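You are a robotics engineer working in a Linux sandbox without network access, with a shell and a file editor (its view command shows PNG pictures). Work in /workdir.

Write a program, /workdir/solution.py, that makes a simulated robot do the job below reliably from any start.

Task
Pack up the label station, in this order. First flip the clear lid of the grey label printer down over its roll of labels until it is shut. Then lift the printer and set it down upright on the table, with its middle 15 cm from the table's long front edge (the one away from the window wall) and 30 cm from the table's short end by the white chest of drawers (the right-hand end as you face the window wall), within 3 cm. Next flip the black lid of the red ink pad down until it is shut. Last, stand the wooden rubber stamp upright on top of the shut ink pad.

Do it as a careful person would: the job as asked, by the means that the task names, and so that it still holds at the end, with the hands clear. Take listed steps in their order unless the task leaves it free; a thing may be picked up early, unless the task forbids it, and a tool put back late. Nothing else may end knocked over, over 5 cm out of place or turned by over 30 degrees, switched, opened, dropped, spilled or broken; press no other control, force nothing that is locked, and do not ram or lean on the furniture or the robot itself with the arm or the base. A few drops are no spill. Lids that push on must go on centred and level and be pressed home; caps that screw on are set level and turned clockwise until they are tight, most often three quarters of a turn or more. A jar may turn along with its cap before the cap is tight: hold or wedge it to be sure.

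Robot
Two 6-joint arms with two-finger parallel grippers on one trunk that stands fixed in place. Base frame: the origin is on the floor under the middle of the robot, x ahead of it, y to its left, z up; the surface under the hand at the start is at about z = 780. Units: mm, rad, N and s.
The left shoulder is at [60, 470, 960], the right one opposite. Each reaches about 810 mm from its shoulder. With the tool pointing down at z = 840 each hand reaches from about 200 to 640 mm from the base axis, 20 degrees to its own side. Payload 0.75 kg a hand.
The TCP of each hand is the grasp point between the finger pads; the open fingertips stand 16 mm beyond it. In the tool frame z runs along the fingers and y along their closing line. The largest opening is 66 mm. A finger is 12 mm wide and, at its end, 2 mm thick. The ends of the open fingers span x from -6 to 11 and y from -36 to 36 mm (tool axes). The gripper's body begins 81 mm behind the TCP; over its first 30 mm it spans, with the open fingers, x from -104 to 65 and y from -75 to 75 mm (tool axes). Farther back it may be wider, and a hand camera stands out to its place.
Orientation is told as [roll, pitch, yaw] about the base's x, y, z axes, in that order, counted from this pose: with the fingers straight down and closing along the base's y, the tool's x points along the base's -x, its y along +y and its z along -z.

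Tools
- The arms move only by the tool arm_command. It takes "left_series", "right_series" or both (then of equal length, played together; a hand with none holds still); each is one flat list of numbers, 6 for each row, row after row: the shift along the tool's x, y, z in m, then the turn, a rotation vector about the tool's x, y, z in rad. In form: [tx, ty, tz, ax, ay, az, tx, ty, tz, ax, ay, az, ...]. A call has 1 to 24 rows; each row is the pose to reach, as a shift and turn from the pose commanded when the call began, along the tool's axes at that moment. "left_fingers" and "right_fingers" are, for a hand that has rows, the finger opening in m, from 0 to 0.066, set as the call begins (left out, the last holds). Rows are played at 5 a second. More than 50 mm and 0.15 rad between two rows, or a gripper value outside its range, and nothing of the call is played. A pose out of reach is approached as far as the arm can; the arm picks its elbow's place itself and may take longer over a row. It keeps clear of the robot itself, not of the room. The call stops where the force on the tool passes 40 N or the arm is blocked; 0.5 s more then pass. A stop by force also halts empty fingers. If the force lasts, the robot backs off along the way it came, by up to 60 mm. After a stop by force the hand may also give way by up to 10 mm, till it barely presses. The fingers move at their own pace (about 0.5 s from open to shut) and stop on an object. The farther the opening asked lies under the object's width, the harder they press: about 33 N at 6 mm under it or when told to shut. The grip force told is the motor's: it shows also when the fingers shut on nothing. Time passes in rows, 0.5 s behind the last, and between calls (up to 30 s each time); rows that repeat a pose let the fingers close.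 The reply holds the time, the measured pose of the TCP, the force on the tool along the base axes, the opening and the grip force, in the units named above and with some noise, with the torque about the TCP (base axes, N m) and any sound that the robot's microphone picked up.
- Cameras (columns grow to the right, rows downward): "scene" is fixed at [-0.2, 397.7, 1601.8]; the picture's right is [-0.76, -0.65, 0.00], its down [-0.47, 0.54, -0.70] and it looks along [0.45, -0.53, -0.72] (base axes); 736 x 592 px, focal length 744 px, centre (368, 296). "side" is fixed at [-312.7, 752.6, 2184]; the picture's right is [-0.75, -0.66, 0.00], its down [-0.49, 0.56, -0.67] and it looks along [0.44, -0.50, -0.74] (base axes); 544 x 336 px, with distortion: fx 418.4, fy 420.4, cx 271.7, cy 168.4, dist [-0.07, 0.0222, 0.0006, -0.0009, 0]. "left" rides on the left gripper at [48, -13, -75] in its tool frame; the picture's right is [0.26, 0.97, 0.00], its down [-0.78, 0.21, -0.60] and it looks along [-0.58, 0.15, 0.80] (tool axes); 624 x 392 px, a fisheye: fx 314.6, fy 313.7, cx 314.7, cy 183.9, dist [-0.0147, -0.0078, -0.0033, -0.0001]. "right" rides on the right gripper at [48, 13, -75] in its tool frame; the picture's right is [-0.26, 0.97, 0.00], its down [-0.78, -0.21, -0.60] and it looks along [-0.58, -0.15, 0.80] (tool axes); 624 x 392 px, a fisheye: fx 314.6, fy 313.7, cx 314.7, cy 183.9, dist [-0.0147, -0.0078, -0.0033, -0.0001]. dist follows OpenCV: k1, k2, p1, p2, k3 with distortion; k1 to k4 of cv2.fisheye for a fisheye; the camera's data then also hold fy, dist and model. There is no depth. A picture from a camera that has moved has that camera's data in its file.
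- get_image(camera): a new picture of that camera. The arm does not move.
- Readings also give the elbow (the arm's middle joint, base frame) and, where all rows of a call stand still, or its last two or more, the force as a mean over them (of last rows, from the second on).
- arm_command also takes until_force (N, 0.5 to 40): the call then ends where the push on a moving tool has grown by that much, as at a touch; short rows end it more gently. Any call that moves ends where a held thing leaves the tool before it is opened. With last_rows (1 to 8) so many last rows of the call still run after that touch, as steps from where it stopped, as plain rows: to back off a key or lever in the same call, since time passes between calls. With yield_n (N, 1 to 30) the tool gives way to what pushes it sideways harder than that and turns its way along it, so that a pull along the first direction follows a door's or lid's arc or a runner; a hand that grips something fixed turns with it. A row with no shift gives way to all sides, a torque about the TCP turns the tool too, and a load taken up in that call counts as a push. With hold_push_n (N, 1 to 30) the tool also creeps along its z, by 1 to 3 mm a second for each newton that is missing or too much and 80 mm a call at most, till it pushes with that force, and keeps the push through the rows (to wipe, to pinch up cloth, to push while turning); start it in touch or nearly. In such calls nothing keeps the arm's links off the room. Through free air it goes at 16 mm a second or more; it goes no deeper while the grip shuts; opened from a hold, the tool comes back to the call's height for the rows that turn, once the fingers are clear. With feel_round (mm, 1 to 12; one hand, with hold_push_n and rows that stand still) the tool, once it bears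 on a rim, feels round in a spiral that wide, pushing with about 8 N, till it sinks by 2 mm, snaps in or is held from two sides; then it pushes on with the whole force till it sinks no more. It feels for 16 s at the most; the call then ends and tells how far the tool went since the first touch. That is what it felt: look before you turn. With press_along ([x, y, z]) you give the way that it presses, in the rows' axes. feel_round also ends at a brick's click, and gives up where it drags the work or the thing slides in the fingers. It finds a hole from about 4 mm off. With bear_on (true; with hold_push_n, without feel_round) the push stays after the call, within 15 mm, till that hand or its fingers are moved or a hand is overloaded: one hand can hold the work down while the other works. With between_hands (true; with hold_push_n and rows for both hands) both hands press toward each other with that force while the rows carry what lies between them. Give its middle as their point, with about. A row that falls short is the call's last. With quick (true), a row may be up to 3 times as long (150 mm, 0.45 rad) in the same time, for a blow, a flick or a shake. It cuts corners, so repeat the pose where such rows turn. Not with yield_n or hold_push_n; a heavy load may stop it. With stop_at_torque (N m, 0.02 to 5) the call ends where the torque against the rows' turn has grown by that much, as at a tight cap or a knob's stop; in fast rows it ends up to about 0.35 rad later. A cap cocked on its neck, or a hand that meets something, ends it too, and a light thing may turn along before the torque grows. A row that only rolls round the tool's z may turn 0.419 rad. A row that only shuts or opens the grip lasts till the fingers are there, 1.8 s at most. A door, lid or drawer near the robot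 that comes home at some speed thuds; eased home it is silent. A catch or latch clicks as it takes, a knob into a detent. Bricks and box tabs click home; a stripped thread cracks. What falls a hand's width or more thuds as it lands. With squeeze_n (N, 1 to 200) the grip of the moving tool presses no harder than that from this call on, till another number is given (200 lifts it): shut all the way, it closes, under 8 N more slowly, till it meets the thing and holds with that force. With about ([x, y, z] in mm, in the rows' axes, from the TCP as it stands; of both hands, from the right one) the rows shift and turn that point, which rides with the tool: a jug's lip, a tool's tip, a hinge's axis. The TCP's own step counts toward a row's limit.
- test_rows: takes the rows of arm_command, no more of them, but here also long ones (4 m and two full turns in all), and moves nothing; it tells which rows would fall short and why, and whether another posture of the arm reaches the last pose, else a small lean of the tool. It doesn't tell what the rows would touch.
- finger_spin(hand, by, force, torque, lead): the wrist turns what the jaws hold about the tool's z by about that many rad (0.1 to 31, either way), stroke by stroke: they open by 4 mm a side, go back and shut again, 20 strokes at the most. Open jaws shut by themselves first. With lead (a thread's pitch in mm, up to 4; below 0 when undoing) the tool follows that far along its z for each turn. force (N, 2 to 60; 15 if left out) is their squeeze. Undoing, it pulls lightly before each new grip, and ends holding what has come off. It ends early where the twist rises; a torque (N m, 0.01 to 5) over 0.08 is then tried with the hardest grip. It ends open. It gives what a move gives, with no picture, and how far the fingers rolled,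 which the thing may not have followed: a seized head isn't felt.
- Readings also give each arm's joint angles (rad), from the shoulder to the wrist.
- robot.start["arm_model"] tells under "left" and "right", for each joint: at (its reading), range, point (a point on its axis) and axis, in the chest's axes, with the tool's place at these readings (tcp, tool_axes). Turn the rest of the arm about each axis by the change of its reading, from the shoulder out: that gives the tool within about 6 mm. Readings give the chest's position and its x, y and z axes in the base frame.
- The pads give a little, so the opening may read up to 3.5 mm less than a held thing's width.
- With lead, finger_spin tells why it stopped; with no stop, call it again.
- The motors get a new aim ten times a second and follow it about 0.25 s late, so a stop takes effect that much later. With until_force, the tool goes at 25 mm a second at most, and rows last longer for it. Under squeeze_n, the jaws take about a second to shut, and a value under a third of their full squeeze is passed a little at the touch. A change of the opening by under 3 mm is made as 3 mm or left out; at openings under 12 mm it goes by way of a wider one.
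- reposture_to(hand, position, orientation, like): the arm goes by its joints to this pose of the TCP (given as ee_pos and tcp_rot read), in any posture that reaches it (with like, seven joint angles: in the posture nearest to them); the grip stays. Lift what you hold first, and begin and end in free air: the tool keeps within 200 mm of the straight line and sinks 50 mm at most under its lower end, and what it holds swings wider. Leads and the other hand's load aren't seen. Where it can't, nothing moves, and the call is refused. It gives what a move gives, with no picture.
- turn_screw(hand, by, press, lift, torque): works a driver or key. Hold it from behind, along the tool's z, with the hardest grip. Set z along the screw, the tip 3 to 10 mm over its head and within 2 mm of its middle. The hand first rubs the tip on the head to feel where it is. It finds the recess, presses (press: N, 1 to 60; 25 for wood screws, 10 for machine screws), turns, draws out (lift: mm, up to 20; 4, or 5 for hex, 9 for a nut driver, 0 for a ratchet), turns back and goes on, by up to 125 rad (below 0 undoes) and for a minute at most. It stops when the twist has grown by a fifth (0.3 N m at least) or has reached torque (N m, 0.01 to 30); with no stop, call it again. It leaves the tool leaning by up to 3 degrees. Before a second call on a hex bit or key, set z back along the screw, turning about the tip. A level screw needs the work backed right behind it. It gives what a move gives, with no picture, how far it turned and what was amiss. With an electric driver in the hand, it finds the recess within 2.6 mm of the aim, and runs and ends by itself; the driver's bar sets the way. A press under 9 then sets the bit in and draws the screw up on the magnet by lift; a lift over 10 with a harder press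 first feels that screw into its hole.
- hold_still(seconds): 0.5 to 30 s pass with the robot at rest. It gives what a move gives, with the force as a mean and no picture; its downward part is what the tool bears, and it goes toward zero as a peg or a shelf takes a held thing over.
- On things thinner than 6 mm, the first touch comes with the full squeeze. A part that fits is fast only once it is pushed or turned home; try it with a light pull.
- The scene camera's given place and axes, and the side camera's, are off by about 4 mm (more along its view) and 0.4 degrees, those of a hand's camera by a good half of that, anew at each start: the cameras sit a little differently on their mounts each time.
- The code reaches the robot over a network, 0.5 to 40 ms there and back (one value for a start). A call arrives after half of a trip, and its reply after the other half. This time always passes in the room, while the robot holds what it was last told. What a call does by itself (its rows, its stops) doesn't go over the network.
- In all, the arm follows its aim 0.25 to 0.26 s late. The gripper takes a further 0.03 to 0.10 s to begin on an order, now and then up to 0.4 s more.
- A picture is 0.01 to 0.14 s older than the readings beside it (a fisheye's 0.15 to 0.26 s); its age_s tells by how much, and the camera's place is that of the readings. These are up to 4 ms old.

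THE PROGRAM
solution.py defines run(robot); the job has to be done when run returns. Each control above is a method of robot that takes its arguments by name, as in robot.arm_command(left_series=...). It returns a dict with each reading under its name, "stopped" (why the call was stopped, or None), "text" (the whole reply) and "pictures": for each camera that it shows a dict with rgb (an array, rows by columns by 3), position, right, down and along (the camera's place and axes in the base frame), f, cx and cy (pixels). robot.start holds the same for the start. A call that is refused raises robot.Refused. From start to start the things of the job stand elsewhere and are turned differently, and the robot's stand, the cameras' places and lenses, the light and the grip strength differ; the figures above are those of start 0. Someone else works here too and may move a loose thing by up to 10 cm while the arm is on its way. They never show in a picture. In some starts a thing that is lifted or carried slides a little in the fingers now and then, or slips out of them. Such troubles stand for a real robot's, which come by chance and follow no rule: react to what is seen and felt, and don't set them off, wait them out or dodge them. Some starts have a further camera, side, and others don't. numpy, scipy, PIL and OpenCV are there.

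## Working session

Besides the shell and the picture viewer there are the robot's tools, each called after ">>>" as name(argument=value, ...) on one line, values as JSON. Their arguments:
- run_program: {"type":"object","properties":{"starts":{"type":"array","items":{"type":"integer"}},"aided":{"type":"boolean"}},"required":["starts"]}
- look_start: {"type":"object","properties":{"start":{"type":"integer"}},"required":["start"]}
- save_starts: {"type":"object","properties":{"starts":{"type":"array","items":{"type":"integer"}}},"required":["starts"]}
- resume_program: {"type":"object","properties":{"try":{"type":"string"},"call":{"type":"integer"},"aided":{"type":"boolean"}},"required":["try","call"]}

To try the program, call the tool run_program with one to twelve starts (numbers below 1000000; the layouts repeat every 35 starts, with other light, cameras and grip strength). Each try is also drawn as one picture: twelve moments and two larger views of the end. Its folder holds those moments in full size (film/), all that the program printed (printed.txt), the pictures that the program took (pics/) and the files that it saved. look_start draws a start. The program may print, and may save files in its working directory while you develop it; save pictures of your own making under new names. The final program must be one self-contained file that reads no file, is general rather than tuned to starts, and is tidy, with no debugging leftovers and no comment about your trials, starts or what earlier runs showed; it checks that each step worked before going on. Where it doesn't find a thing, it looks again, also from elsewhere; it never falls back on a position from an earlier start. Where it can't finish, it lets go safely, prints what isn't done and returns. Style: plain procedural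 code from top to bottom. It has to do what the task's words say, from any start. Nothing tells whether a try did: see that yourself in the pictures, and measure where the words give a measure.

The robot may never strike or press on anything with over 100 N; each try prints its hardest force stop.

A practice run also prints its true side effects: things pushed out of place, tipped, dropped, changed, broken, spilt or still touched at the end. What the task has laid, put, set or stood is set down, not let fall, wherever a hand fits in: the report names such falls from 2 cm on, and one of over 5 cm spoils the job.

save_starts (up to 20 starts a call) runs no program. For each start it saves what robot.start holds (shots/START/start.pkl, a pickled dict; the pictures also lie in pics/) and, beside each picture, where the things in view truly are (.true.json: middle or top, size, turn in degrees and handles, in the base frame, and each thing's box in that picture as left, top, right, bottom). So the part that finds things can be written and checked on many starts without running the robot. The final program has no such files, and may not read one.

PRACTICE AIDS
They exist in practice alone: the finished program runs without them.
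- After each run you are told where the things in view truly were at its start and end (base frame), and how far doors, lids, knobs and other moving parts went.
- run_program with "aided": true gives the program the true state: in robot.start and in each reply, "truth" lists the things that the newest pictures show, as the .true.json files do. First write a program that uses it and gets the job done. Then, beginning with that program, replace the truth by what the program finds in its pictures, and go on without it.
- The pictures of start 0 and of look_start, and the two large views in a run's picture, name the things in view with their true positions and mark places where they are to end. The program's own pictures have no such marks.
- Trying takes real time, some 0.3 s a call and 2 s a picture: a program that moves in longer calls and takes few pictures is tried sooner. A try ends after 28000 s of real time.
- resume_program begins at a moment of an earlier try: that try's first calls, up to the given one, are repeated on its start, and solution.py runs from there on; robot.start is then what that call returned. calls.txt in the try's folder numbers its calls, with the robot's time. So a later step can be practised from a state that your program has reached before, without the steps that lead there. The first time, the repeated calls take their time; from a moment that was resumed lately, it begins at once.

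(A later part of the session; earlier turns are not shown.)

>>> run_program(starts=[5140,5141,5142,5143,5144,5145,5146,5147,5148,5149,5150,5151])

```text
start 5140: the program ran to its end; ended at 129 s after 79 calls; force stops 0; side effects: none; picture: runs/108_start5140/film.png
truly, at the start (base frame, mm): printer lid middle [533.0, -219.0, 890.0], turned to 105.0 degrees (shut 0.0, open 105.0); label printer middle [385.0, -219.0, 820.0], turned -90.0 degrees; sorting table top [656.0, 258.0, 780.0], turned -90.0 degrees; ink pad lid middle [333.0, 202.0, 822.0], turned to 100.3 degrees (shut 0.0, open 178.0); rubber stamp middle [303.0, 350.0, 819.0], turned -145.0 degrees; ink pad middle [375.0, 179.0, 787.0], turned 62.0 degrees; printer power switch middle [336.0, -179.0, 859.0], turned to -12.0 degrees (shut -12.0, open 12.0); mailing bag middle [615.0, 241.0, 793.0], turned -164.0 degrees; label roll middle [429.0, -219.0, 828.0], turned 0.0 degrees; parcel scale tare button middle [605.0, -101.0, 809.0], slid to -0.0 (shut 0.0, open 2.0); print key middle [337.0, -259.0, 858.0], slid to -0.0 (shut 0.0, open 3.0)
truly, at the end (base frame, mm): printer lid middle [441.0, -253.0, 868.0], turned to -0.0 degrees (shut 0.0, open 105.0); label printer middle [387.0, -252.0, 820.0], turned -90.0 degrees; sorting table top [656.0, 258.0, 780.0], turned -90.0 degrees; ink pad lid middle [374.0, 179.0, 794.0], turned to -0.0 degrees (shut 0.0, open 178.0); rubber stamp middle [373.0, 174.0, 835.0], turned -161.0 degrees; ink pad middle [375.0, 179.0, 787.0], turned 62.0 degrees; printer lid latch middle [374.0, -298.0, 864.0], slid to -0.0 (shut 0.0, open 6.0); print key middle [339.0, -293.0, 858.0], slid to -0.0 (shut 0.0, open 3.0); printer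 power switch middle [338.0, -213.0, 859.0], turned to -12.0 degrees (shut -12.0, open 12.0); label roll middle [446.0, -253.0, 828.0], turned -180.0 degrees; mailing bag middle [647.0, 475.0, 795.0], turned -70.0 degrees; delivery card middle [580.0, -260.0, 780.0], turned -90.0 degrees
truly, parts that move: printer lid turns from 0 (shut) to 105 (open) degrees: 105 at the start, -0 to 105 on the way, -0 at the end; ink pad lid turns from 0 (shut) to 178 (open) degrees: 100.3 at the start, -0 to 100.3 on the way, -0 at the end; printer power switch turns from -12 (shut) to 12 (open) degrees: -12 at the start, -12 to -12 on the way, -12 at the end; parcel scale tare button slides from 0 (shut) to 2 (open) mm: -0 at the start, -0 to -0 on the way, -0 at the end; print key slides from 0 (shut) to 3 (open) mm: -0 at the start, -0 to -0 on the way, -0 at the end; printer lid latch slides from 0 (shut) to 6 (open) mm: -0 at the start, -0 to 2 on the way, -0 at the end; scanner trigger slides from 0 (shut) to 4 (open) mm: -0 at the start, -0 to -0 on the way, -0 at the end
The label station is packed up.

start 5141: the program ran to its end; ended at 186 s after 114 calls; force stops 0; side effects: none; picture: runs/108_start5141/film.png
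truly, at the start (base frame, mm): printer lid middle [459.0, -46.0, 890.0], turned to 105.0 degrees (shut 0.0, open 105.0); label printer middle [311.0, -46.0, 820.0], turned -90.0 degrees; sorting table top [656.0, 308.0, 780.0], turned -90.0 degrees; ink pad lid middle [350.0, 58.0, 822.0], turned to 100.3 degrees (shut 0.0, open 178.0); rubber stamp middle [332.0, 274.0, 819.0], turned 99.0 degrees; ink pad middle [358.0, 106.0, 787.0], turned 171.0 degrees; printer lid latch middle [298.0, -91.0, 864.0], slid to -0.0 (shut 0.0, open 6.0); print key middle [263.0, -86.0, 858.0], slid to -0.0 (shut 0.0, open 3.0); printer power switch middle [262.0, -6.0, 859.0], turned to -12.0 degrees (shut -12.0, open 12.0); label roll middle [355.0, -46.0, 828.0], turned 0.0 degrees; delivery card middle [580.0, -210.0, 780.0], turned -90.0 degrees; parcel scale tare button middle [605.0, -51.0, 809.0], slid to -0.0 (shut 0.0, open 2.0)
truly, at the end (base frame, mm): printer lid middle [443.0, -203.0, 868.0], turned to 0.0 degrees (shut 0.0, open 105.0); label printer middle [388.0, -204.0, 820.0], turned -89.0 degrees; sorting table top [656.0, 308.0, 780.0], turned -90.0 degrees; ink pad lid middle [357.0, 105.0, 794.0], turned to -0.0 degrees (shut 0.0, open 178.0); rubber stamp middle [360.0, 104.0, 835.0], turned 83.0 degrees; ink pad middle [358.0, 106.0, 787.0], turned 171.0 degrees; printer lid latch middle [376.0, -249.0, 864.0], slid to -0.0 (shut 0.0, open 6.0); print key middle [341.0, -244.0, 858.0], slid to -0.0 (shut 0.0, open 3.0); printer power switch middle [339.0, -165.0, 859.0], turned to -12.0 degrees (shut -12.0, open 12.0); label roll middle [450.0, -201.0, 828.0], turned -179.0 degrees; mailing bag middle [647.0, 525.0, 795.0], turned -70.0 degrees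; delivery card middle [580.0, -210.0, 780.0], turned -90.0 degrees; mailing bag middle [615.0, 291.0, 793.0], turned -164.0 degrees
truly, parts that move: printer lid turns from 0 (shut) to 105 (open) degrees: 105 at the start, -0 to 105 on the way, 0 at the end; ink pad lid turns from 0 (shut) to 178 (open) degrees: 100.3 at the start, -0 to 100.3 on the way, -0 at the end; printer lid latch slides from 0 (shut) to 6 (open) mm: -0 at the start, -0 to 0.6 on the way, -0 at the end; print key slides from 0 (shut) to 3 (open) mm: -0 at the start, -0 to -0 on the way, -0 at the end; printer power switch turns from -12 (shut) to 12 (open) degrees: -12 at the start, -12 to -12 on the way, -12 at the end; parcel scale tare button slides from 0 (shut) to 2 (open) mm: -0 at the start, -0 to -0 on the way, -0 at the end
The label station is packed up.

start 5142: the program ran to its end; ended at 162 s after 99 calls; force stops 0; side effects: none; picture: runs/108_start5142/film.png
truly, at the start (base frame, mm): printer lid middle [531.0, -87.0, 890.0], turned to 105.0 degrees (shut 0.0, open 105.0); label printer middle [383.0, -87.0, 820.0], turned -90.0 degrees; sorting table top [706.0, 207.0, 780.0], turned -90.0 degrees; ink pad lid middle [432.0, 166.0, 822.0], turned to 100.3 degrees (shut 0.0, open 178.0); rubber stamp middle [386.0, 233.0, 819.0], turned 163.0 degrees; ink pad middle [442.0, 118.0, 787.0], turned 12.0 degrees; print key middle [335.0, -127.0, 858.0], slid to -0.0 (shut 0.0, open 3.0); printer lid latch middle [370.0, -132.0, 864.0], slid to -0.0 (shut 0.0, open 6.0); printer power switch middle [334.0, -47.0, 859.0], turned to -12.0 degrees (shut -12.0, open 12.0); label roll middle [427.0, -87.0, 828.0], turned 0.0 degrees; parcel scale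 tare button middle [655.0, -151.0, 809.0], slid to -0.0 (shut 0.0, open 2.0); mailing bag middle [665.0, 191.0, 793.0], turned -164.0 degrees
truly, at the end (base frame, mm): printer lid middle [485.0, -308.0, 868.0], turned to -0.0 degrees (shut 0.0, open 105.0); label printer middle [430.0, -307.0, 820.0], turned -90.0 degrees; sorting table top [706.0, 207.0, 780.0], turned -90.0 degrees; ink pad lid middle [441.0, 119.0, 794.0], turned to -0.0 degrees (shut 0.0, open 178.0); rubber stamp middle [447.0, 118.0, 835.0], turned 154.0 degrees; ink pad middle [442.0, 118.0, 787.0], turned 12.0 degrees; print key middle [382.0, -347.0, 858.0], slid to -0.0 (shut 0.0, open 3.0); printer lid latch middle [417.0, -352.0, 864.0], slid to -0.0 (shut 0.0, open 6.0); printer power switch middle [382.0, -267.0, 859.0], turned to -12.0 degrees (shut -12.0, open 12.0); label roll middle [491.0, -305.0, 828.0], turned 180.0 degrees; delivery card middle [630.0, -310.0, 780.0], turned -90.0 degrees
truly, parts that move: printer lid turns from 0 (shut) to 105 (open) degrees: 105 at the start, -0 to 105 on the way, -0 at the end; ink pad lid turns from 0 (shut) to 178 (open) degrees: 100.3 at the start, -0 to 100.3 on the way, -0 at the end; print key slides from 0 (shut) to 3 (open) mm: -0 at the start, -0 to -0 on the way, -0 at the end; printer lid latch slides from 0 (shut) to 6 (open) mm: -0 at the start, -0 to 2 on the way, -0 at the end; printer power switch turns from -12 (shut) to 12 (open) degrees: -12 at the start, -12 to -12 on the way, -12 at the end; parcel scale tare button slides from 0 (shut) to 2 (open) mm: -0 at the start, -0 to -0 on the way, -0 at the end
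The label station is packed up.

start 5143: the program ran to its end; ended at 127 s after 74 calls; force stops 0; side effects: none; picture: runs/108_start5143/film.png
truly, at the start (base frame, mm): printer lid middle [550.0, -131.0, 890.0], turned to 105.0 degrees (shut 0.0, open 105.0); label printer middle [402.0, -131.0, 820.0], turned -90.0 degrees; sorting table top [706.0, 308.0, 780.0], turned -90.0 degrees; ink pad lid middle [313.0, 127.0, 822.0], turned to 100.3 degrees (shut 0.0, open 178.0); rubber stamp middle [352.0, 293.0, 819.0], turned -98.0 degrees; ink pad middle [361.0, 132.0, 787.0], turned 97.0 degrees; printer power switch middle [353.0, -91.0, 859.0], turned to -12.0 degrees (shut -12.0, open 12.0); print key middle [354.0, -171.0, 858.0], slid to -0.0 (shut 0.0, open 3.0); printer lid latch middle [389.0, -176.0, 864.0], slid to -0.0 (shut 0.0, open 6.0); label roll middle [446.0, -131.0, 828.0], turned 0.0 degrees
truly, at the end (base frame, mm): printer lid middle [476.0, -194.0, 868.0], turned to -0.0 degrees (shut 0.0, open 105.0); label printer middle [421.0, -194.0, 820.0], turned -90.0 degrees; sorting table top [706.0, 308.0, 780.0], turned -90.0 degrees; ink pad lid middle [360.0, 132.0, 794.0], turned to -0.0 degrees (shut 0.0, open 178.0); rubber stamp middle [362.0, 133.0, 835.0], turned -115.0 degrees; ink pad middle [361.0, 132.0, 787.0], turned 97.0 degrees; print key middle [373.0, -234.0, 858.0], slid to -0.0 (shut 0.0, open 3.0); printer lid latch middle [409.0, -239.0, 864.0], slid to -0.0 (shut 0.0, open 6.0); printer power switch middle [373.0, -154.0, 859.0], turned to -12.0 degrees (shut -12.0, open 12.0); label roll middle [465.0, -194.0, 828.0], turned 0.0 degrees
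truly, parts that move: printer lid turns from 0 (shut) to 105 (open) degrees: 105 at the start, -0 to 105 on the way, -0 at the end; ink pad lid turns from 0 (shut) to 178 (open) degrees: 100.3 at the start, -0 to 100.3 on the way, -0 at the end; printer power switch turns from -12 (shut) to 12 (open) degrees: -12 at the start, -12 to -12 on the way, -12 at the end; print key slides from 0 (shut) to 3 (open) mm: -0 at the start, -0 to -0 on the way, -0 at the end; printer lid latch slides from 0 (shut) to 6 (open) mm: -0 at the start, -0 to 3.3 on the way, -0 at the end; parcel scale tare button slides from 0 (shut) to 2 (open) mm: -0 at the start, -0 to -0 on the way, -0 at the end
The label station is packed up.

start 5144: the program ran to its end; ended at 169 s after 100 calls; force stops 0; side effects: none; picture: runs/108_start5144/film.png
truly, at the start (base frame, mm): printer lid middle [575.0, -103.0, 890.0], turned to 105.0 degrees (shut 0.0, open 105.0); label printer middle [427.0, -103.0, 820.0], turned -90.0 degrees; sorting table top [656.0, 207.0, 780.0], turned -90.0 degrees; ink pad lid middle [388.0, 83.0, 822.0], turned to 100.3 degrees (shut 0.0, open 178.0); rubber stamp middle [317.0, 255.0, 819.0], turned -93.0 degrees; ink pad middle [363.0, 124.0, 787.0], turned -149.0 degrees; printer power switch middle [378.0, -63.0, 859.0], turned to -12.0 degrees (shut -12.0, open 12.0); print key middle [379.0, -143.0, 858.0], slid to -0.0 (shut 0.0, open 3.0); printer lid latch middle [414.0, -148.0, 864.0], slid to -0.0 (shut 0.0, open 6.0); label roll middle [471.0, -103.0, 828.0], turned 0.0 degrees; mailing bag middle [615.0, 191.0, 793.0], turned -164.0 degrees
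truly, at the end (base frame, mm): printer lid middle [433.0, -299.0, 868.0], turned to -0.0 degrees (shut 0.0, open 105.0); label printer middle [378.0, -300.0, 820.0], turned -89.0 degrees; sorting table top [656.0, 207.0, 780.0], turned -90.0 degrees; ink pad lid middle [364.0, 123.0, 794.0], turned to -0.0 degrees (shut 0.0, open 178.0); rubber stamp middle [364.0, 124.0, 835.0], turned -102.0 degrees; ink pad middle [363.0, 124.0, 787.0], turned -149.0 degrees; printer lid latch middle [366.0, -345.0, 864.0], slid to -0.0 (shut 0.0, open 6.0); print key middle [330.0, -340.0, 858.0], slid to -0.0 (shut 0.0, open 3.0); printer power switch middle [329.0, -260.0, 859.0], turned to -12.0 degrees (shut -12.0, open 12.0); label roll middle [439.0, -296.0, 828.0], turned -179.0 degrees; delivery card middle [580.0, -310.0, 780.0], turned -90.0 degrees; mailing bag middle [647.0, 425.0, 795.0], turned -70.0 degrees
truly, parts that move: printer lid turns from 0 (shut) to 105 (open) degrees: 105 at the start, -0 to 105 on the way, -0 at the end; ink pad lid turns from 0 (shut) to 178 (open) degrees: 100.3 at the start, -0 to 100.3 on the way, -0 at the end; printer power switch turns from -12 (shut) to 12 (open) degrees: -12 at the start, -12 to -12 on the way, -12 at the end; print key slides from 0 (shut) to 3 (open) mm: -0 at the start, -0 to -0 on the way, -0 at the end; printer lid latch slides from 0 (shut) to 6 (open) mm: -0 at the start, -0 to 1.1 on the way, -0 at the end; parcel scale tare button slides from 0 (shut) to 2 (open) mm: -0 at the start, -0 to -0 on the way, -0 at the end; booking dial turns from -45 (shut) to 45 (open) degrees: 45 at the start, 45 to 45 on the way, 45 at the end
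The label station is packed up.

start 5145: the program ran to its end; ended at 126 s after 76 calls; force stops 0; side effects: none; picture: runs/108_start5145/film.png
truly, at the start (base frame, mm): printer lid middle [517.0, -136.0, 890.0], turned to 105.0 degrees (shut 0.0, open 105.0); label printer middle [369.0, -136.0, 820.0], turned -90.0 degrees; sorting table top [706.0, 258.0, 780.0], turned -90.0 degrees; ink pad lid middle [421.0, 45.0, 822.0], turned to 100.3 degrees (shut 0.0, open 178.0); rubber stamp middle [492.0, 267.0, 819.0], turned 118.0 degrees; ink pad middle [389.0, 82.0, 787.0], turned -139.0 degrees; printer power switch middle [320.0, -96.0, 859.0], turned to -12.0 degrees (shut -12.0, open 12.0); printer lid latch middle [356.0, -181.0, 864.0], slid to -0.0 (shut 0.0, open 6.0); print key middle [321.0, -176.0, 858.0], slid to -0.0 (shut 0.0, open 3.0); label roll middle [413.0, -136.0, 828.0], turned 0.0 degrees; parcel scale tare button middle [655.0, -101.0, 809.0], slid to -0.0 (shut 0.0, open 2.0); delivery card middle [630.0, -260.0, 780.0], turned -90.0 degrees
truly, at the end (base frame, mm): printer lid middle [476.0, -251.0, 868.0], turned to 0.1 degrees (shut 0.0, open 105.0); label printer middle [421.0, -251.0, 820.0], turned -90.0 degrees; sorting table top [706.0, 258.0, 780.0], turned -90.0 degrees; ink pad lid middle [390.0, 81.0, 794.0], turned to -0.0 degrees (shut 0.0, open 178.0); rubber stamp middle [392.0, 81.0, 835.0], turned 91.0 degrees; ink pad middle [389.0, 82.0, 787.0], turned -139.0 degrees; print key middle [373.0, -291.0, 858.0], slid to -0.0 (shut 0.0, open 3.0); printer lid latch middle [408.0, -296.0, 864.0], slid to -0.0 (shut 0.0, open 6.0); printer power switch middle [372.0, -211.0, 859.0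], turned to -12.0 degrees (shut -12.0, open 12.0); label roll middle [482.0, -251.0, 828.0], turned -180.0 degrees
truly, parts that move: printer lid turns from 0 (shut) to 105 (open) degrees: 105 at the start, -0 to 105 on the way, 0.1 at the end; ink pad lid turns from 0 (shut) to 178 (open) degrees: 100.3 at the start, -0 to 100.3 on the way, -0 at the end; printer power switch turns from -12 (shut) to 12 (open) degrees: -12 at the start, -12 to -12 on the way, -12 at the end; printer lid latch slides from 0 (shut) to 6 (open) mm: -0 at the start, -0 to 1.5 on the way, -0 at the end; print key slides from 0 (shut) to 3 (open) mm: -0 at the start, -0 to -0 on the way, -0 at the end; parcel scale tare button slides from 0 (shut) to 2 (open) mm: -0 at the start, -0 to -0 on the way, -0 at the end
The label station is packed up.

start 5146: the program ran to its end; ended at 215 s after 116 calls; force stops 0; side effects: none; picture: runs/108_start5146/film.png
truly, at the start (base frame, mm): printer lid middle [582.0, -67.0, 890.0], turned to 105.0 degrees (shut 0.0, open 105.0); label printer middle [434.0, -67.0, 820.0], turned -90.0 degrees; sorting table top [706.0, 257.0, 780.0], turned -90.0 degrees; ink pad lid middle [358.0, 158.0, 822.0], turned to 100.3 degrees (shut 0.0, open 178.0); rubber stamp middle [522.0, 164.0, 819.0], turned -88.0 degrees; ink pad middle [383.0, 117.0, 787.0], turned 31.0 degrees; printer power switch middle [385.0, -27.0, 859.0], turned to -12.0 degrees (shut -12.0, open 12.0); print key middle [386.0, -107.0, 858.0], slid to -0.0 (shut 0.0, open 3.0); printer lid latch middle [421.0, -112.0, 864.0], slid to -0.0 (shut 0.0, open 6.0); label roll middle [478.0, -67.0, 828.0], turned 0.0 degrees
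truly, at the end (base frame, mm): printer lid middle [479.0, -251.0, 868.0], turned to 0.3 degrees (shut 0.0, open 105.0); label printer middle [424.0, -251.0, 820.0], turned -90.0 degrees; sorting table top [706.0, 257.0, 780.0], turned -90.0 degrees; ink pad lid middle [382.0, 117.0, 794.0], turned to -0.0 degrees (shut 0.0, open 178.0); rubber stamp middle [382.0, 118.0, 835.0], turned -101.0 degrees; ink pad middle [383.0, 116.0, 787.0], turned 31.0 degrees; print key middle [377.0, -291.0, 858.0], slid to -0.0 (shut 0.0, open 3.0); printer lid latch middle [412.0, -296.0, 864.0], slid to -0.0 (shut 0.0, open 6.0); printer power switch middle [376.0, -211.0, 859.0], turned to -12.0 degrees (shut -12.0, open 12.0); label roll middle [478.0, -248.0, 828.0], turned -180.0 degrees
truly, parts that move: printer lid turns from 0 (shut) to 105 (open) degrees: 105 at the start, -0 to 105 on the way, 0.3 at the end; ink pad lid turns from 0 (shut) to 178 (open) degrees: 100.3 at the start, -0 to 100.3 on the way, -0 at the end; printer power switch turns from -12 (shut) to 12 (open) degrees: -12 at the start, -12 to -12 on the way, -12 at the end; print key slides from 0 (shut) to 3 (open) mm: -0 at the start, -0 to -0 on the way, -0 at the end; printer lid latch slides from 0 (shut) to 6 (open) mm: -0 at the start, -0 to 1.8 on the way, -0 at the end; parcel scale tare button slides from 0 (shut) to 2 (open) mm: -0 at the start, -0 to -0 on the way, -0 at the end; clear key slides from 0 (shut) to 3 (open) mm: -0 at the start, -0 to -0 on the way, -0 at the end
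The label station is packed up.

start 5147: the program ran to its end; ended at 156 s after 93 calls; force stops 0; side effects: none; picture: runs/108_start5147/film.png
truly, at the start (base frame, mm): printer lid middle [559.0, -88.0, 890.0], turned to 105.0 degrees (shut 0.0, open 105.0); label printer middle [411.0, -88.0, 820.0], turned -90.0 degrees; sorting table top [656.0, 307.0, 780.0], turned -90.0 degrees; ink pad lid middle [363.0, 214.0, 822.0], turned to 100.3 degrees (shut 0.0, open 178.0); rubber stamp middle [272.0, 399.0, 819.0], turned -124.0 degrees; ink pad middle [323.0, 187.0, 787.0], turned -56.0 degrees; printer power switch middle [362.0, -48.0, 859.0], turned to -12.0 degrees (shut -12.0, open 12.0); mailing bag middle [615.0, 291.0, 793.0], turned -164.0 degrees; label roll middle [455.0, -88.0, 828.0], turned 0.0 degrees; print key middle [363.0, -128.0, 858.0], slid to -0.0 (shut 0.0, open 3.0); printer lid latch middle [398.0, -133.0, 864.0], slid to -0.0 (shut 0.0, open 6.0)
truly, at the end (base frame, mm): printer lid middle [435.0, -204.0, 868.0], turned to -0.0 degrees (shut 0.0, open 105.0); label printer middle [380.0, -204.0, 820.0], turned -90.0 degrees; sorting table top [656.0, 307.0, 780.0], turned -90.0 degrees; ink pad lid middle [324.0, 187.0, 794.0], turned to -0.0 degrees (shut 0.0, open 178.0); rubber stamp middle [324.0, 183.0, 835.0], turned -152.0 degrees; ink pad middle [323.0, 187.0, 787.0], turned -56.0 degrees; printer lid latch middle [368.0, -249.0, 864.0], slid to -0.0 (shut 0.0, open 6.0); print key middle [332.0, -244.0, 858.0], slid to -0.0 (shut 0.0, open 3.0); printer power switch middle [332.0, -164.0, 859.0], turned to -12.0 degrees (shut -12.0, open 12.0); label roll middle [432.0, -201.0, 828.0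], turned -180.0 degrees; mailing bag middle [647.0, 525.0, 795.0], turned -70.0 degrees; mailing bag middle [615.0, 291.0, 793.0], turned -164.0 degrees; delivery card middle [580.0, -210.0, 780.0], turned -90.0 degrees
truly, parts that move: printer lid turns from 0 (shut) to 105 (open) degrees: 105 at the start, -0 to 105 on the way, -0 at the end; ink pad lid turns from 0 (shut) to 178 (open) degrees: 100.3 at the start, -0 to 100.3 on the way, -0 at the end; printer power switch turns from -12 (shut) to 12 (open) degrees: -12 at the start, -12 to -12 on the way, -12 at the end; print key slides from 0 (shut) to 3 (open) mm: -0 at the start, -0 to -0 on the way, -0 at the end; printer lid latch slides from 0 (shut) to 6 (open) mm: -0 at the start, -0 to 1.6 on the way, -0 at the end; parcel scale tare button slides from 0 (shut) to 2 (open) mm: -0 at the start, -0 to -0 on the way, -0 at the end; clear key slides from 0 (shut) to 3 (open) mm: -0 at the start, -0 to -0 on the way, -0 at the end; booking dial turns from -45 (shut) to 45 (open) degrees: 45 at the start, 45 to 45 on the way, 45 at the end
The label station is packed up.

start 5148: the program ran to its end; ended at 225 s after 139 calls; force stops 0; side effects: none; picture: runs/108_start5148/film.png
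truly, at the start (base frame, mm): printer lid middle [550.0, -68.0, 890.0], turned to 105.0 degrees (shut 0.0, open 105.0); label printer middle [402.0, -68.0, 820.0], turned -90.0 degrees; sorting table top [706.0, 307.0, 780.0], turned -90.0 degrees; ink pad lid middle [382.0, 201.0, 822.0], turned to 100.3 degrees (shut 0.0, open 178.0); rubber stamp middle [427.0, 405.0, 819.0], turned 173.0 degrees; ink pad middle [354.0, 161.0, 787.0], turned -36.0 degrees; printer power switch middle [353.0, -28.0, 859.0], turned to -12.0 degrees (shut -12.0, open 12.0); print key middle [354.0, -108.0, 858.0], slid to -0.0 (shut 0.0, open 3.0); printer lid latch middle [389.0, -113.0, 864.0], slid to -0.0 (shut 0.0, open 6.0); label roll middle [446.0, -68.0, 828.0], turned 0.0 degrees
truly, at the end (base frame, mm): printer lid middle [479.0, -194.0, 868.0], turned to 0.3 degrees (shut 0.0, open 105.0); label printer middle [424.0, -194.0, 820.0], turned -90.0 degrees; sorting table top [706.0, 307.0, 780.0], turned -90.0 degrees; ink pad lid middle [348.0, 146.0, 794.0], turned to -0.0 degrees (shut 0.0, open 178.0); rubber stamp middle [347.0, 145.0, 835.0], turned 134.0 degrees; ink pad middle [347.0, 145.0, 787.0], turned -37.0 degrees; print key middle [376.0, -234.0, 858.0], slid to -0.0 (shut 0.0, open 3.0); printer lid latch middle [412.0, -239.0, 864.0], slid to -0.0 (shut 0.0, open 6.0); printer power switch middle [376.0, -154.0, 859.0], turned to -12.0 degrees (shut -12.0, open 12.0); label roll middle [485.0, -192.0, 828.0], turned 180.0 degrees
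truly, parts that move: printer lid turns from 0 (shut) to 105 (open) degrees: 105 at the start, -0 to 105 on the way, 0.3 at the end; ink pad lid turns from 0 (shut) to 178 (open) degrees: 100.3 at the start, -0 to 178 on the way, -0 at the end; printer power switch turns from -12 (shut) to 12 (open) degrees: -12 at the start, -12 to -12 on the way, -12 at the end; print key slides from 0 (shut) to 3 (open) mm: -0 at the start, -0 to -0 on the way, -0 at the end; printer lid latch slides from 0 (shut) to 6 (open) mm: -0 at the start, -0 to 2.4 on the way, -0 at the end; parcel scale tare button slides from 0 (shut) to 2 (open) mm: -0 at the start, -0 to -0 on the way, -0 at the end; clear key slides from 0 (shut) to 3 (open) mm: -0 at the start, -0 to -0 on the way, -0 at the end
The label station is packed up.

start 5149: the program ran to its end; ended at 164 s after 100 calls; force stops 0; side effects: none; picture: runs/108_start5149/film.png
truly, at the start (base frame, mm): printer lid middle [598.0, -220.0, 890.0], turned to 105.0 degrees (shut 0.0, open 105.0); label printer middle [450.0, -220.0, 820.0], turned -90.0 degrees; sorting table top [706.0, 208.0, 780.0], turned -90.0 degrees; ink pad lid middle [366.0, 38.0, 822.0], turned to 100.3 degrees (shut 0.0, open 178.0); rubber stamp middle [519.0, 235.0, 819.0], turned -107.0 degrees; ink pad middle [414.0, 41.0, 787.0], turned 93.0 degrees; printer lid latch middle [437.0, -265.0, 864.0], slid to -0.0 (shut 0.0, open 6.0); print key middle [402.0, -260.0, 858.0], slid to -0.0 (shut 0.0, open 3.0); printer power switch middle [401.0, -180.0, 859.0], turned to -12.0 degrees (shut -12.0, open 12.0); label roll middle [494.0, -220.0, 828.0], turned 0.0 degrees; delivery card middle [630.0, -310.0,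 780.0], turned -90.0 degrees; parcel scale tare button middle [655.0, -151.0, 809.0], slid to -0.0 (shut 0.0, open 2.0)
truly, at the end (base frame, mm): printer lid middle [482.0, -302.0, 868.0], turned to 0.3 degrees (shut 0.0, open 105.0); label printer middle [428.0, -296.0, 820.0], turned -97.0 degrees; sorting table top [706.0, 208.0, 780.0], turned -90.0 degrees; ink pad lid middle [414.0, 41.0, 794.0], turned to -0.0 degrees (shut 0.0, open 178.0); rubber stamp middle [414.0, 40.0, 835.0], turned -131.0 degrees; ink pad middle [415.0, 41.0, 787.0], turned 93.0 degrees; print key middle [375.0, -330.0, 858.0], slid to -0.0 (shut 0.0, open 3.0); printer lid latch middle [410.0, -339.0, 864.0], slid to -0.0 (shut 0.0, open 6.0); printer power switch middle [384.0, -250.0, 859.0], turned to -12.0 degrees (shut -12.0, open 12.0); label roll middle [488.0, -301.0, 828.0], turned 173.0 degrees; delivery card middle [630.0, -310.0, 780.0], turned -90.0 degrees
truly, parts that move: printer lid turns from 0 (shut) to 105 (open) degrees: 105 at the start, -0 to 105 on the way, 0.3 at the end; ink pad lid turns from 0 (shut) to 178 (open) degrees: 100.3 at the start, -0 to 100.3 on the way, -0 at the end; printer lid latch slides from 0 (shut) to 6 (open) mm: -0 at the start, -0 to 1.4 on the way, -0 at the end; print key slides from 0 (shut) to 3 (open) mm: -0 at the start, -0 to -0 on the way, -0 at the end; printer power switch turns from -12 (shut) to 12 (open) degrees: -12 at the start, -12 to -12 on the way, -12 at the end; parcel scale tare button slides from 0 (shut) to 2 (open) mm: -0 at the start, -0 to -0 on the way, -0 at the end; clear key slides from 0 (shut) to 3 (open) mm: -0 at the start, -0 to -0 on the way, -0 at the end; booking dial turns from -45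 (shut) to 45 (open) degrees: 45 at the start, 45 to 45 on the way, 45 at the end
The label station is packed up.

start 5150: the program ran to its end; ended at 159 s after 94 calls; force stops 0; side effects: none; picture: runs/108_start5150/film.png
truly, at the start (base frame, mm): printer lid middle [500.0, -8.0, 890.0], turned to 105.0 degrees (shut 0.0, open 105.0); label printer middle [352.0, -8.0, 820.0], turned -90.0 degrees; sorting table top [656.0, 308.0, 780.0], turned -90.0 degrees; ink pad lid middle [253.0, 228.0, 822.0], turned to 100.3 degrees (shut 0.0, open 178.0); rubber stamp middle [286.0, 300.0, 819.0], turned -102.0 degrees; ink pad middle [276.0, 185.0, 787.0], turned 28.0 degrees; printer power switch middle [303.0, 32.0, 859.0], turned to -12.0 degrees (shut -12.0, open 12.0); print key middle [304.0, -48.0, 858.0], slid to -0.0 (shut 0.0, open 3.0); printer lid latch middle [339.0, -53.0, 864.0], slid to -0.0 (shut 0.0, open 6.0); label roll middle [396.0, -8.0, 828.0], turned 0.0 degrees
truly, at the end (base frame, mm): printer lid middle [432.0, -209.0, 868.0], turned to 0.3 degrees (shut 0.0, open 105.0); label printer middle [377.0, -209.0, 820.0], turned -90.0 degrees; sorting table top [656.0, 308.0, 780.0], turned -90.0 degrees; ink pad lid middle [276.0, 185.0, 794.0], turned to -0.0 degrees (shut 0.0, open 178.0); rubber stamp middle [278.0, 187.0, 835.0], turned -118.0 degrees; ink pad middle [276.0, 185.0, 787.0], turned 28.0 degrees; printer lid latch middle [364.0, -254.0, 864.0], slid to -0.0 (shut 0.0, open 6.0); print key middle [329.0, -249.0, 858.0], slid to -0.0 (shut 0.0, open 3.0); printer power switch middle [328.0, -169.0, 859.0], turned to -12.0 degrees (shut -12.0, open 12.0); label roll middle [438.0, -209.0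, 828.0], turned -180.0 degrees; mailing bag middle [647.0, 525.0, 795.0], turned -70.0 degrees; mailing bag middle [615.0, 291.0, 793.0], turned -164.0 degrees; delivery card middle [580.0, -210.0, 780.0], turned -90.0 degrees
truly, parts that move: printer lid turns from 0 (shut) to 105 (open) degrees: 105 at the start, -0 to 105 on the way, 0.3 at the end; ink pad lid turns from 0 (shut) to 178 (open) degrees: 100.3 at the start, -0 to 100.3 on the way, -0 at the end; printer power switch turns from -12 (shut) to 12 (open) degrees: -12 at the start, -12 to -12 on the way, -12 at the end; print key slides from 0 (shut) to 3 (open) mm: -0 at the start, -0 to -0 on the way, -0 at the end; printer lid latch slides from 0 (shut) to 6 (open) mm: -0 at the start, -0 to 2.4 on the way, -0 at the end; parcel scale tare button slides from 0 (shut) to 2 (open) mm: -0 at the start, -0 to -0 on the way, -0 at the end
The label station is packed up.

start 5151: the program ran to its end; ended at 161 s after 95 calls; force stops 0; side effects: none; picture: runs/108_start5151/film.png
truly, at the start (base frame, mm): printer lid middle [592.0, -71.0, 890.0], turned to 105.0 degrees (shut 0.0, open 105.0); label printer middle [444.0, -71.0, 820.0], turned -90.0 degrees; sorting table top [756.0, 257.0, 780.0], turned -90.0 degrees; ink pad lid middle [472.0, 38.0, 822.0], turned to 100.3 degrees (shut 0.0, open 178.0); rubber stamp middle [524.0, 258.0, 819.0], turned -112.0 degrees; ink pad middle [497.0, 79.0, 787.0], turned 149.0 degrees; print key middle [396.0, -111.0, 858.0], slid to -0.0 (shut 0.0, open 3.0); printer lid latch middle [431.0, -116.0, 864.0], slid to -0.0 (shut 0.0, open 6.0); printer power switch middle [395.0, -31.0, 859.0], turned to -12.0 degrees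 (shut -12.0, open 12.0); label roll middle [488.0, -71.0, 828.0], turned 0.0 degrees
truly, at the end (base frame, mm): printer lid middle [530.0, -252.0, 868.0], turned to 0.2 degrees (shut 0.0, open 105.0); label printer middle [475.0, -252.0, 820.0], turned -89.0 degrees; sorting table top [756.0, 257.0, 780.0], turned -90.0 degrees; ink pad lid middle [496.0, 78.0, 794.0], turned to -0.0 degrees (shut 0.0, open 178.0); rubber stamp middle [498.0, 79.0, 835.0], turned -129.0 degrees; ink pad middle [497.0, 79.0, 787.0], turned 149.0 degrees; print key middle [428.0, -293.0, 858.0], slid to -0.0 (shut 0.0, open 3.0); printer lid latch middle [463.0, -297.0, 864.0], slid to -0.0 (shut 0.0, open 6.0); printer power switch middle [426.0, -213.0, 859.0], turned to -12.0 degrees (shut -12.0, open 12.0); label roll middle [530.0, -249.0, 828.0], turned -179.0 degrees
truly, parts that move: printer lid turns from 0 (shut) to 105 (open) degrees: 105 at the start, -0 to 105 on the way, 0.2 at the end; ink pad lid turns from 0 (shut) to 178 (open) degrees: 100.3 at the start, -0 to 100.3 on the way, -0 at the end; print key slides from 0 (shut) to 3 (open) mm: -0 at the start, -0 to -0 on the way, -0 at the end; printer lid latch slides from 0 (shut) to 6 (open) mm: -0 at the start, -0 to 0.4 on the way, -0 at the end; printer power switch turns from -12 (shut) to 12 (open) degrees: -12 at the start, -12 to -12 on the way, -12 at the end; parcel scale tare button slides from 0 (shut) to 2 (open) mm: -0 at the start, -0 to -0 on the way, -0 at the end; clear key slides from 0 (shut) to 3 (open) mm: -0 at the start, -0 to -0 on the way, -0 at the end
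The label station is packed up.
```

View /workdir/runs/108_start5148/film.png

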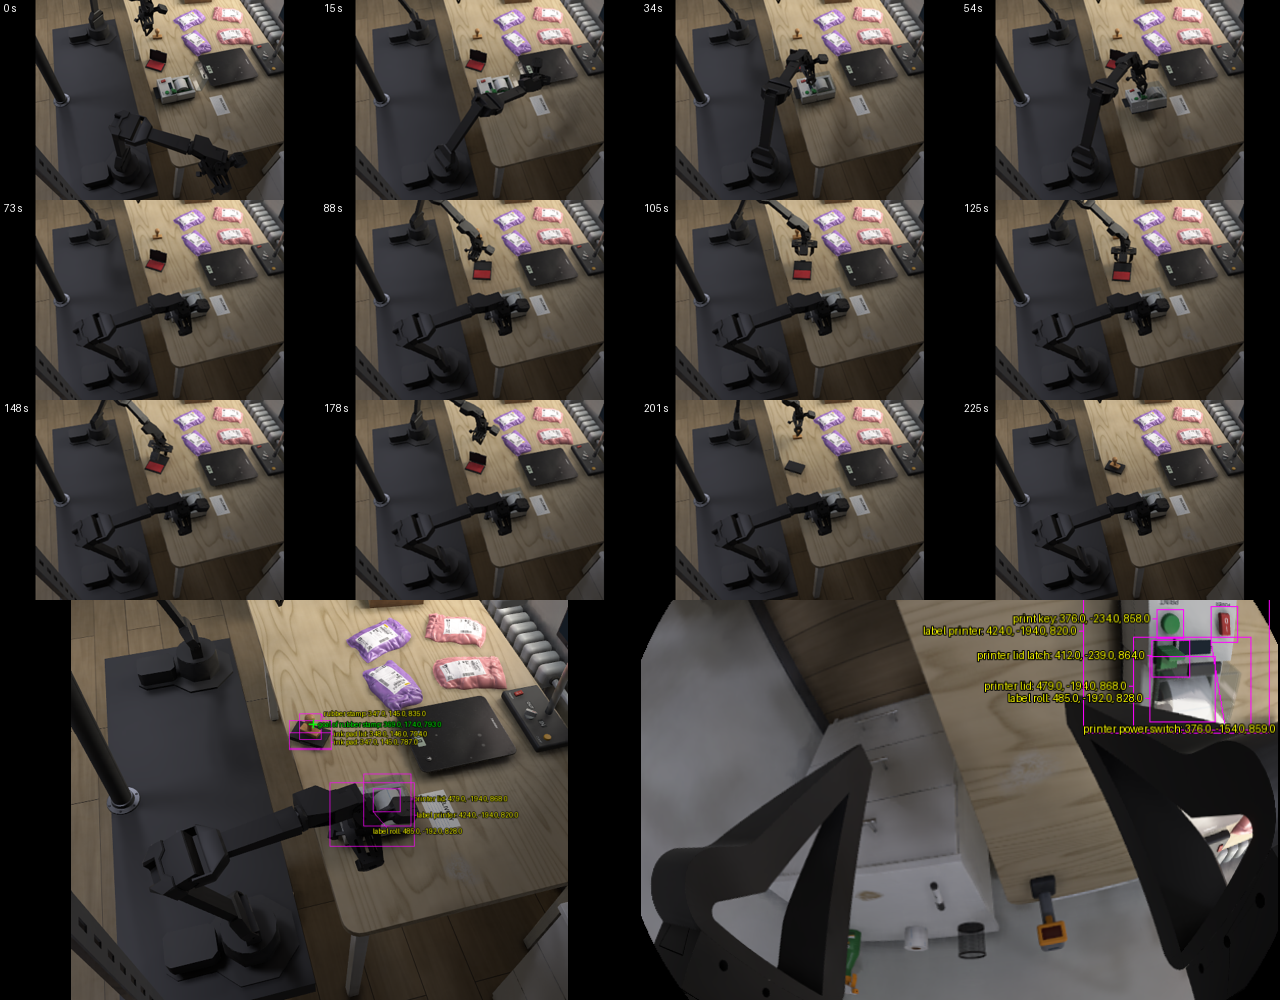

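```bash
cd /workdir && ls runs/108_start5149; head -c 1500 runs/108_start5149/calls.txt; for d in runs/108_*; do echo $d $(grep -c . $d/calls.txt) $(grep -i -c -E "thud|slid|slip|stopped" $d/calls.txt); done
```

```text
calls.txt
film
film.png
pics
printed.txt
solution.py
1 3.6 s arm_command
2 3.6 s get_image
3 5.8 s arm_command
4 5.8 s get_image
5 9.2 s arm_command
6 9.2 s get_image
7 12.6 s arm_command
8 16.8 s arm_command
9 17.7 s arm_command
10 18.5 s arm_command
11 19.3 s arm_command
12 20.2 s arm_command
13 25.5 s arm_command
14 26.4 s arm_command
15 26.4 s get_image
16 28.5 s arm_command
17 28.5 s get_image
18 33.2 s arm_command
19 33.2 s get_image
20 35.0 s arm_command
21 35.9 s arm_command
22 36.8 s arm_command
23 37.7 s arm_command
24 39.2 s arm_command
25 40.9 s arm_command
26 42.4 s arm_command
27 44.1 s arm_command
28 45.5 s arm_command
29 48.0 s arm_command
30 50.7 s arm_command
31 53.3 s arm_command
32 55.0 s arm_command
33 55.7 s arm_command
34 57.2 s arm_command
35 60.9 s arm_command
36 62.9 s arm_command
37 62.9 s get_image
38 68.6 s arm_command
39 69.9 s arm_command
40 71.8 s arm_command
41 71.8 s get_image
42 73.8 s arm_command
43 73.8 s get_image
44 75.8 s arm_command
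45 75.8 s get_image
46 77.6 s arm_command
47 78.5 s arm_command
48 79.4 s arm_command
49 80.3 s arm_command
50 81.8 s arm_command
51 83.5 s arm_command
52 85.1 s arm_command
53 86.8 s arm_command
54 87.9 s arm_command
55 90.5 s arm_command
56 91.8 s arm_command
57 94.4 s arm_command
58 96.2 s arm_command
59 96.9 s arm_command
60 98.6 s arm_command
61 102.3 s arm_command
62 104.2 s arm_command
63 104.2 s get_image
64 106.4 s arm_command
65 106.4 s get_image
66 109.2 s arm_command
67 109.2 s get_image
68 113.0 s arm_command
69 113.0 s get_image
70 116.0 s arm_cruns/108_start5140 79 0
runs/108_start5141 114 0
runs/108_start5142 99 0
runs/108_start5143 74 0
runs/108_start5144 100 0
runs/108_start5145 76 0
runs/108_start5146 116 0
runs/108_start5147 93 0
runs/108_start5148 139 0
runs/108_start5149 100 0
runs/108_start5150 94 0
runs/108_start5151 95 0
```

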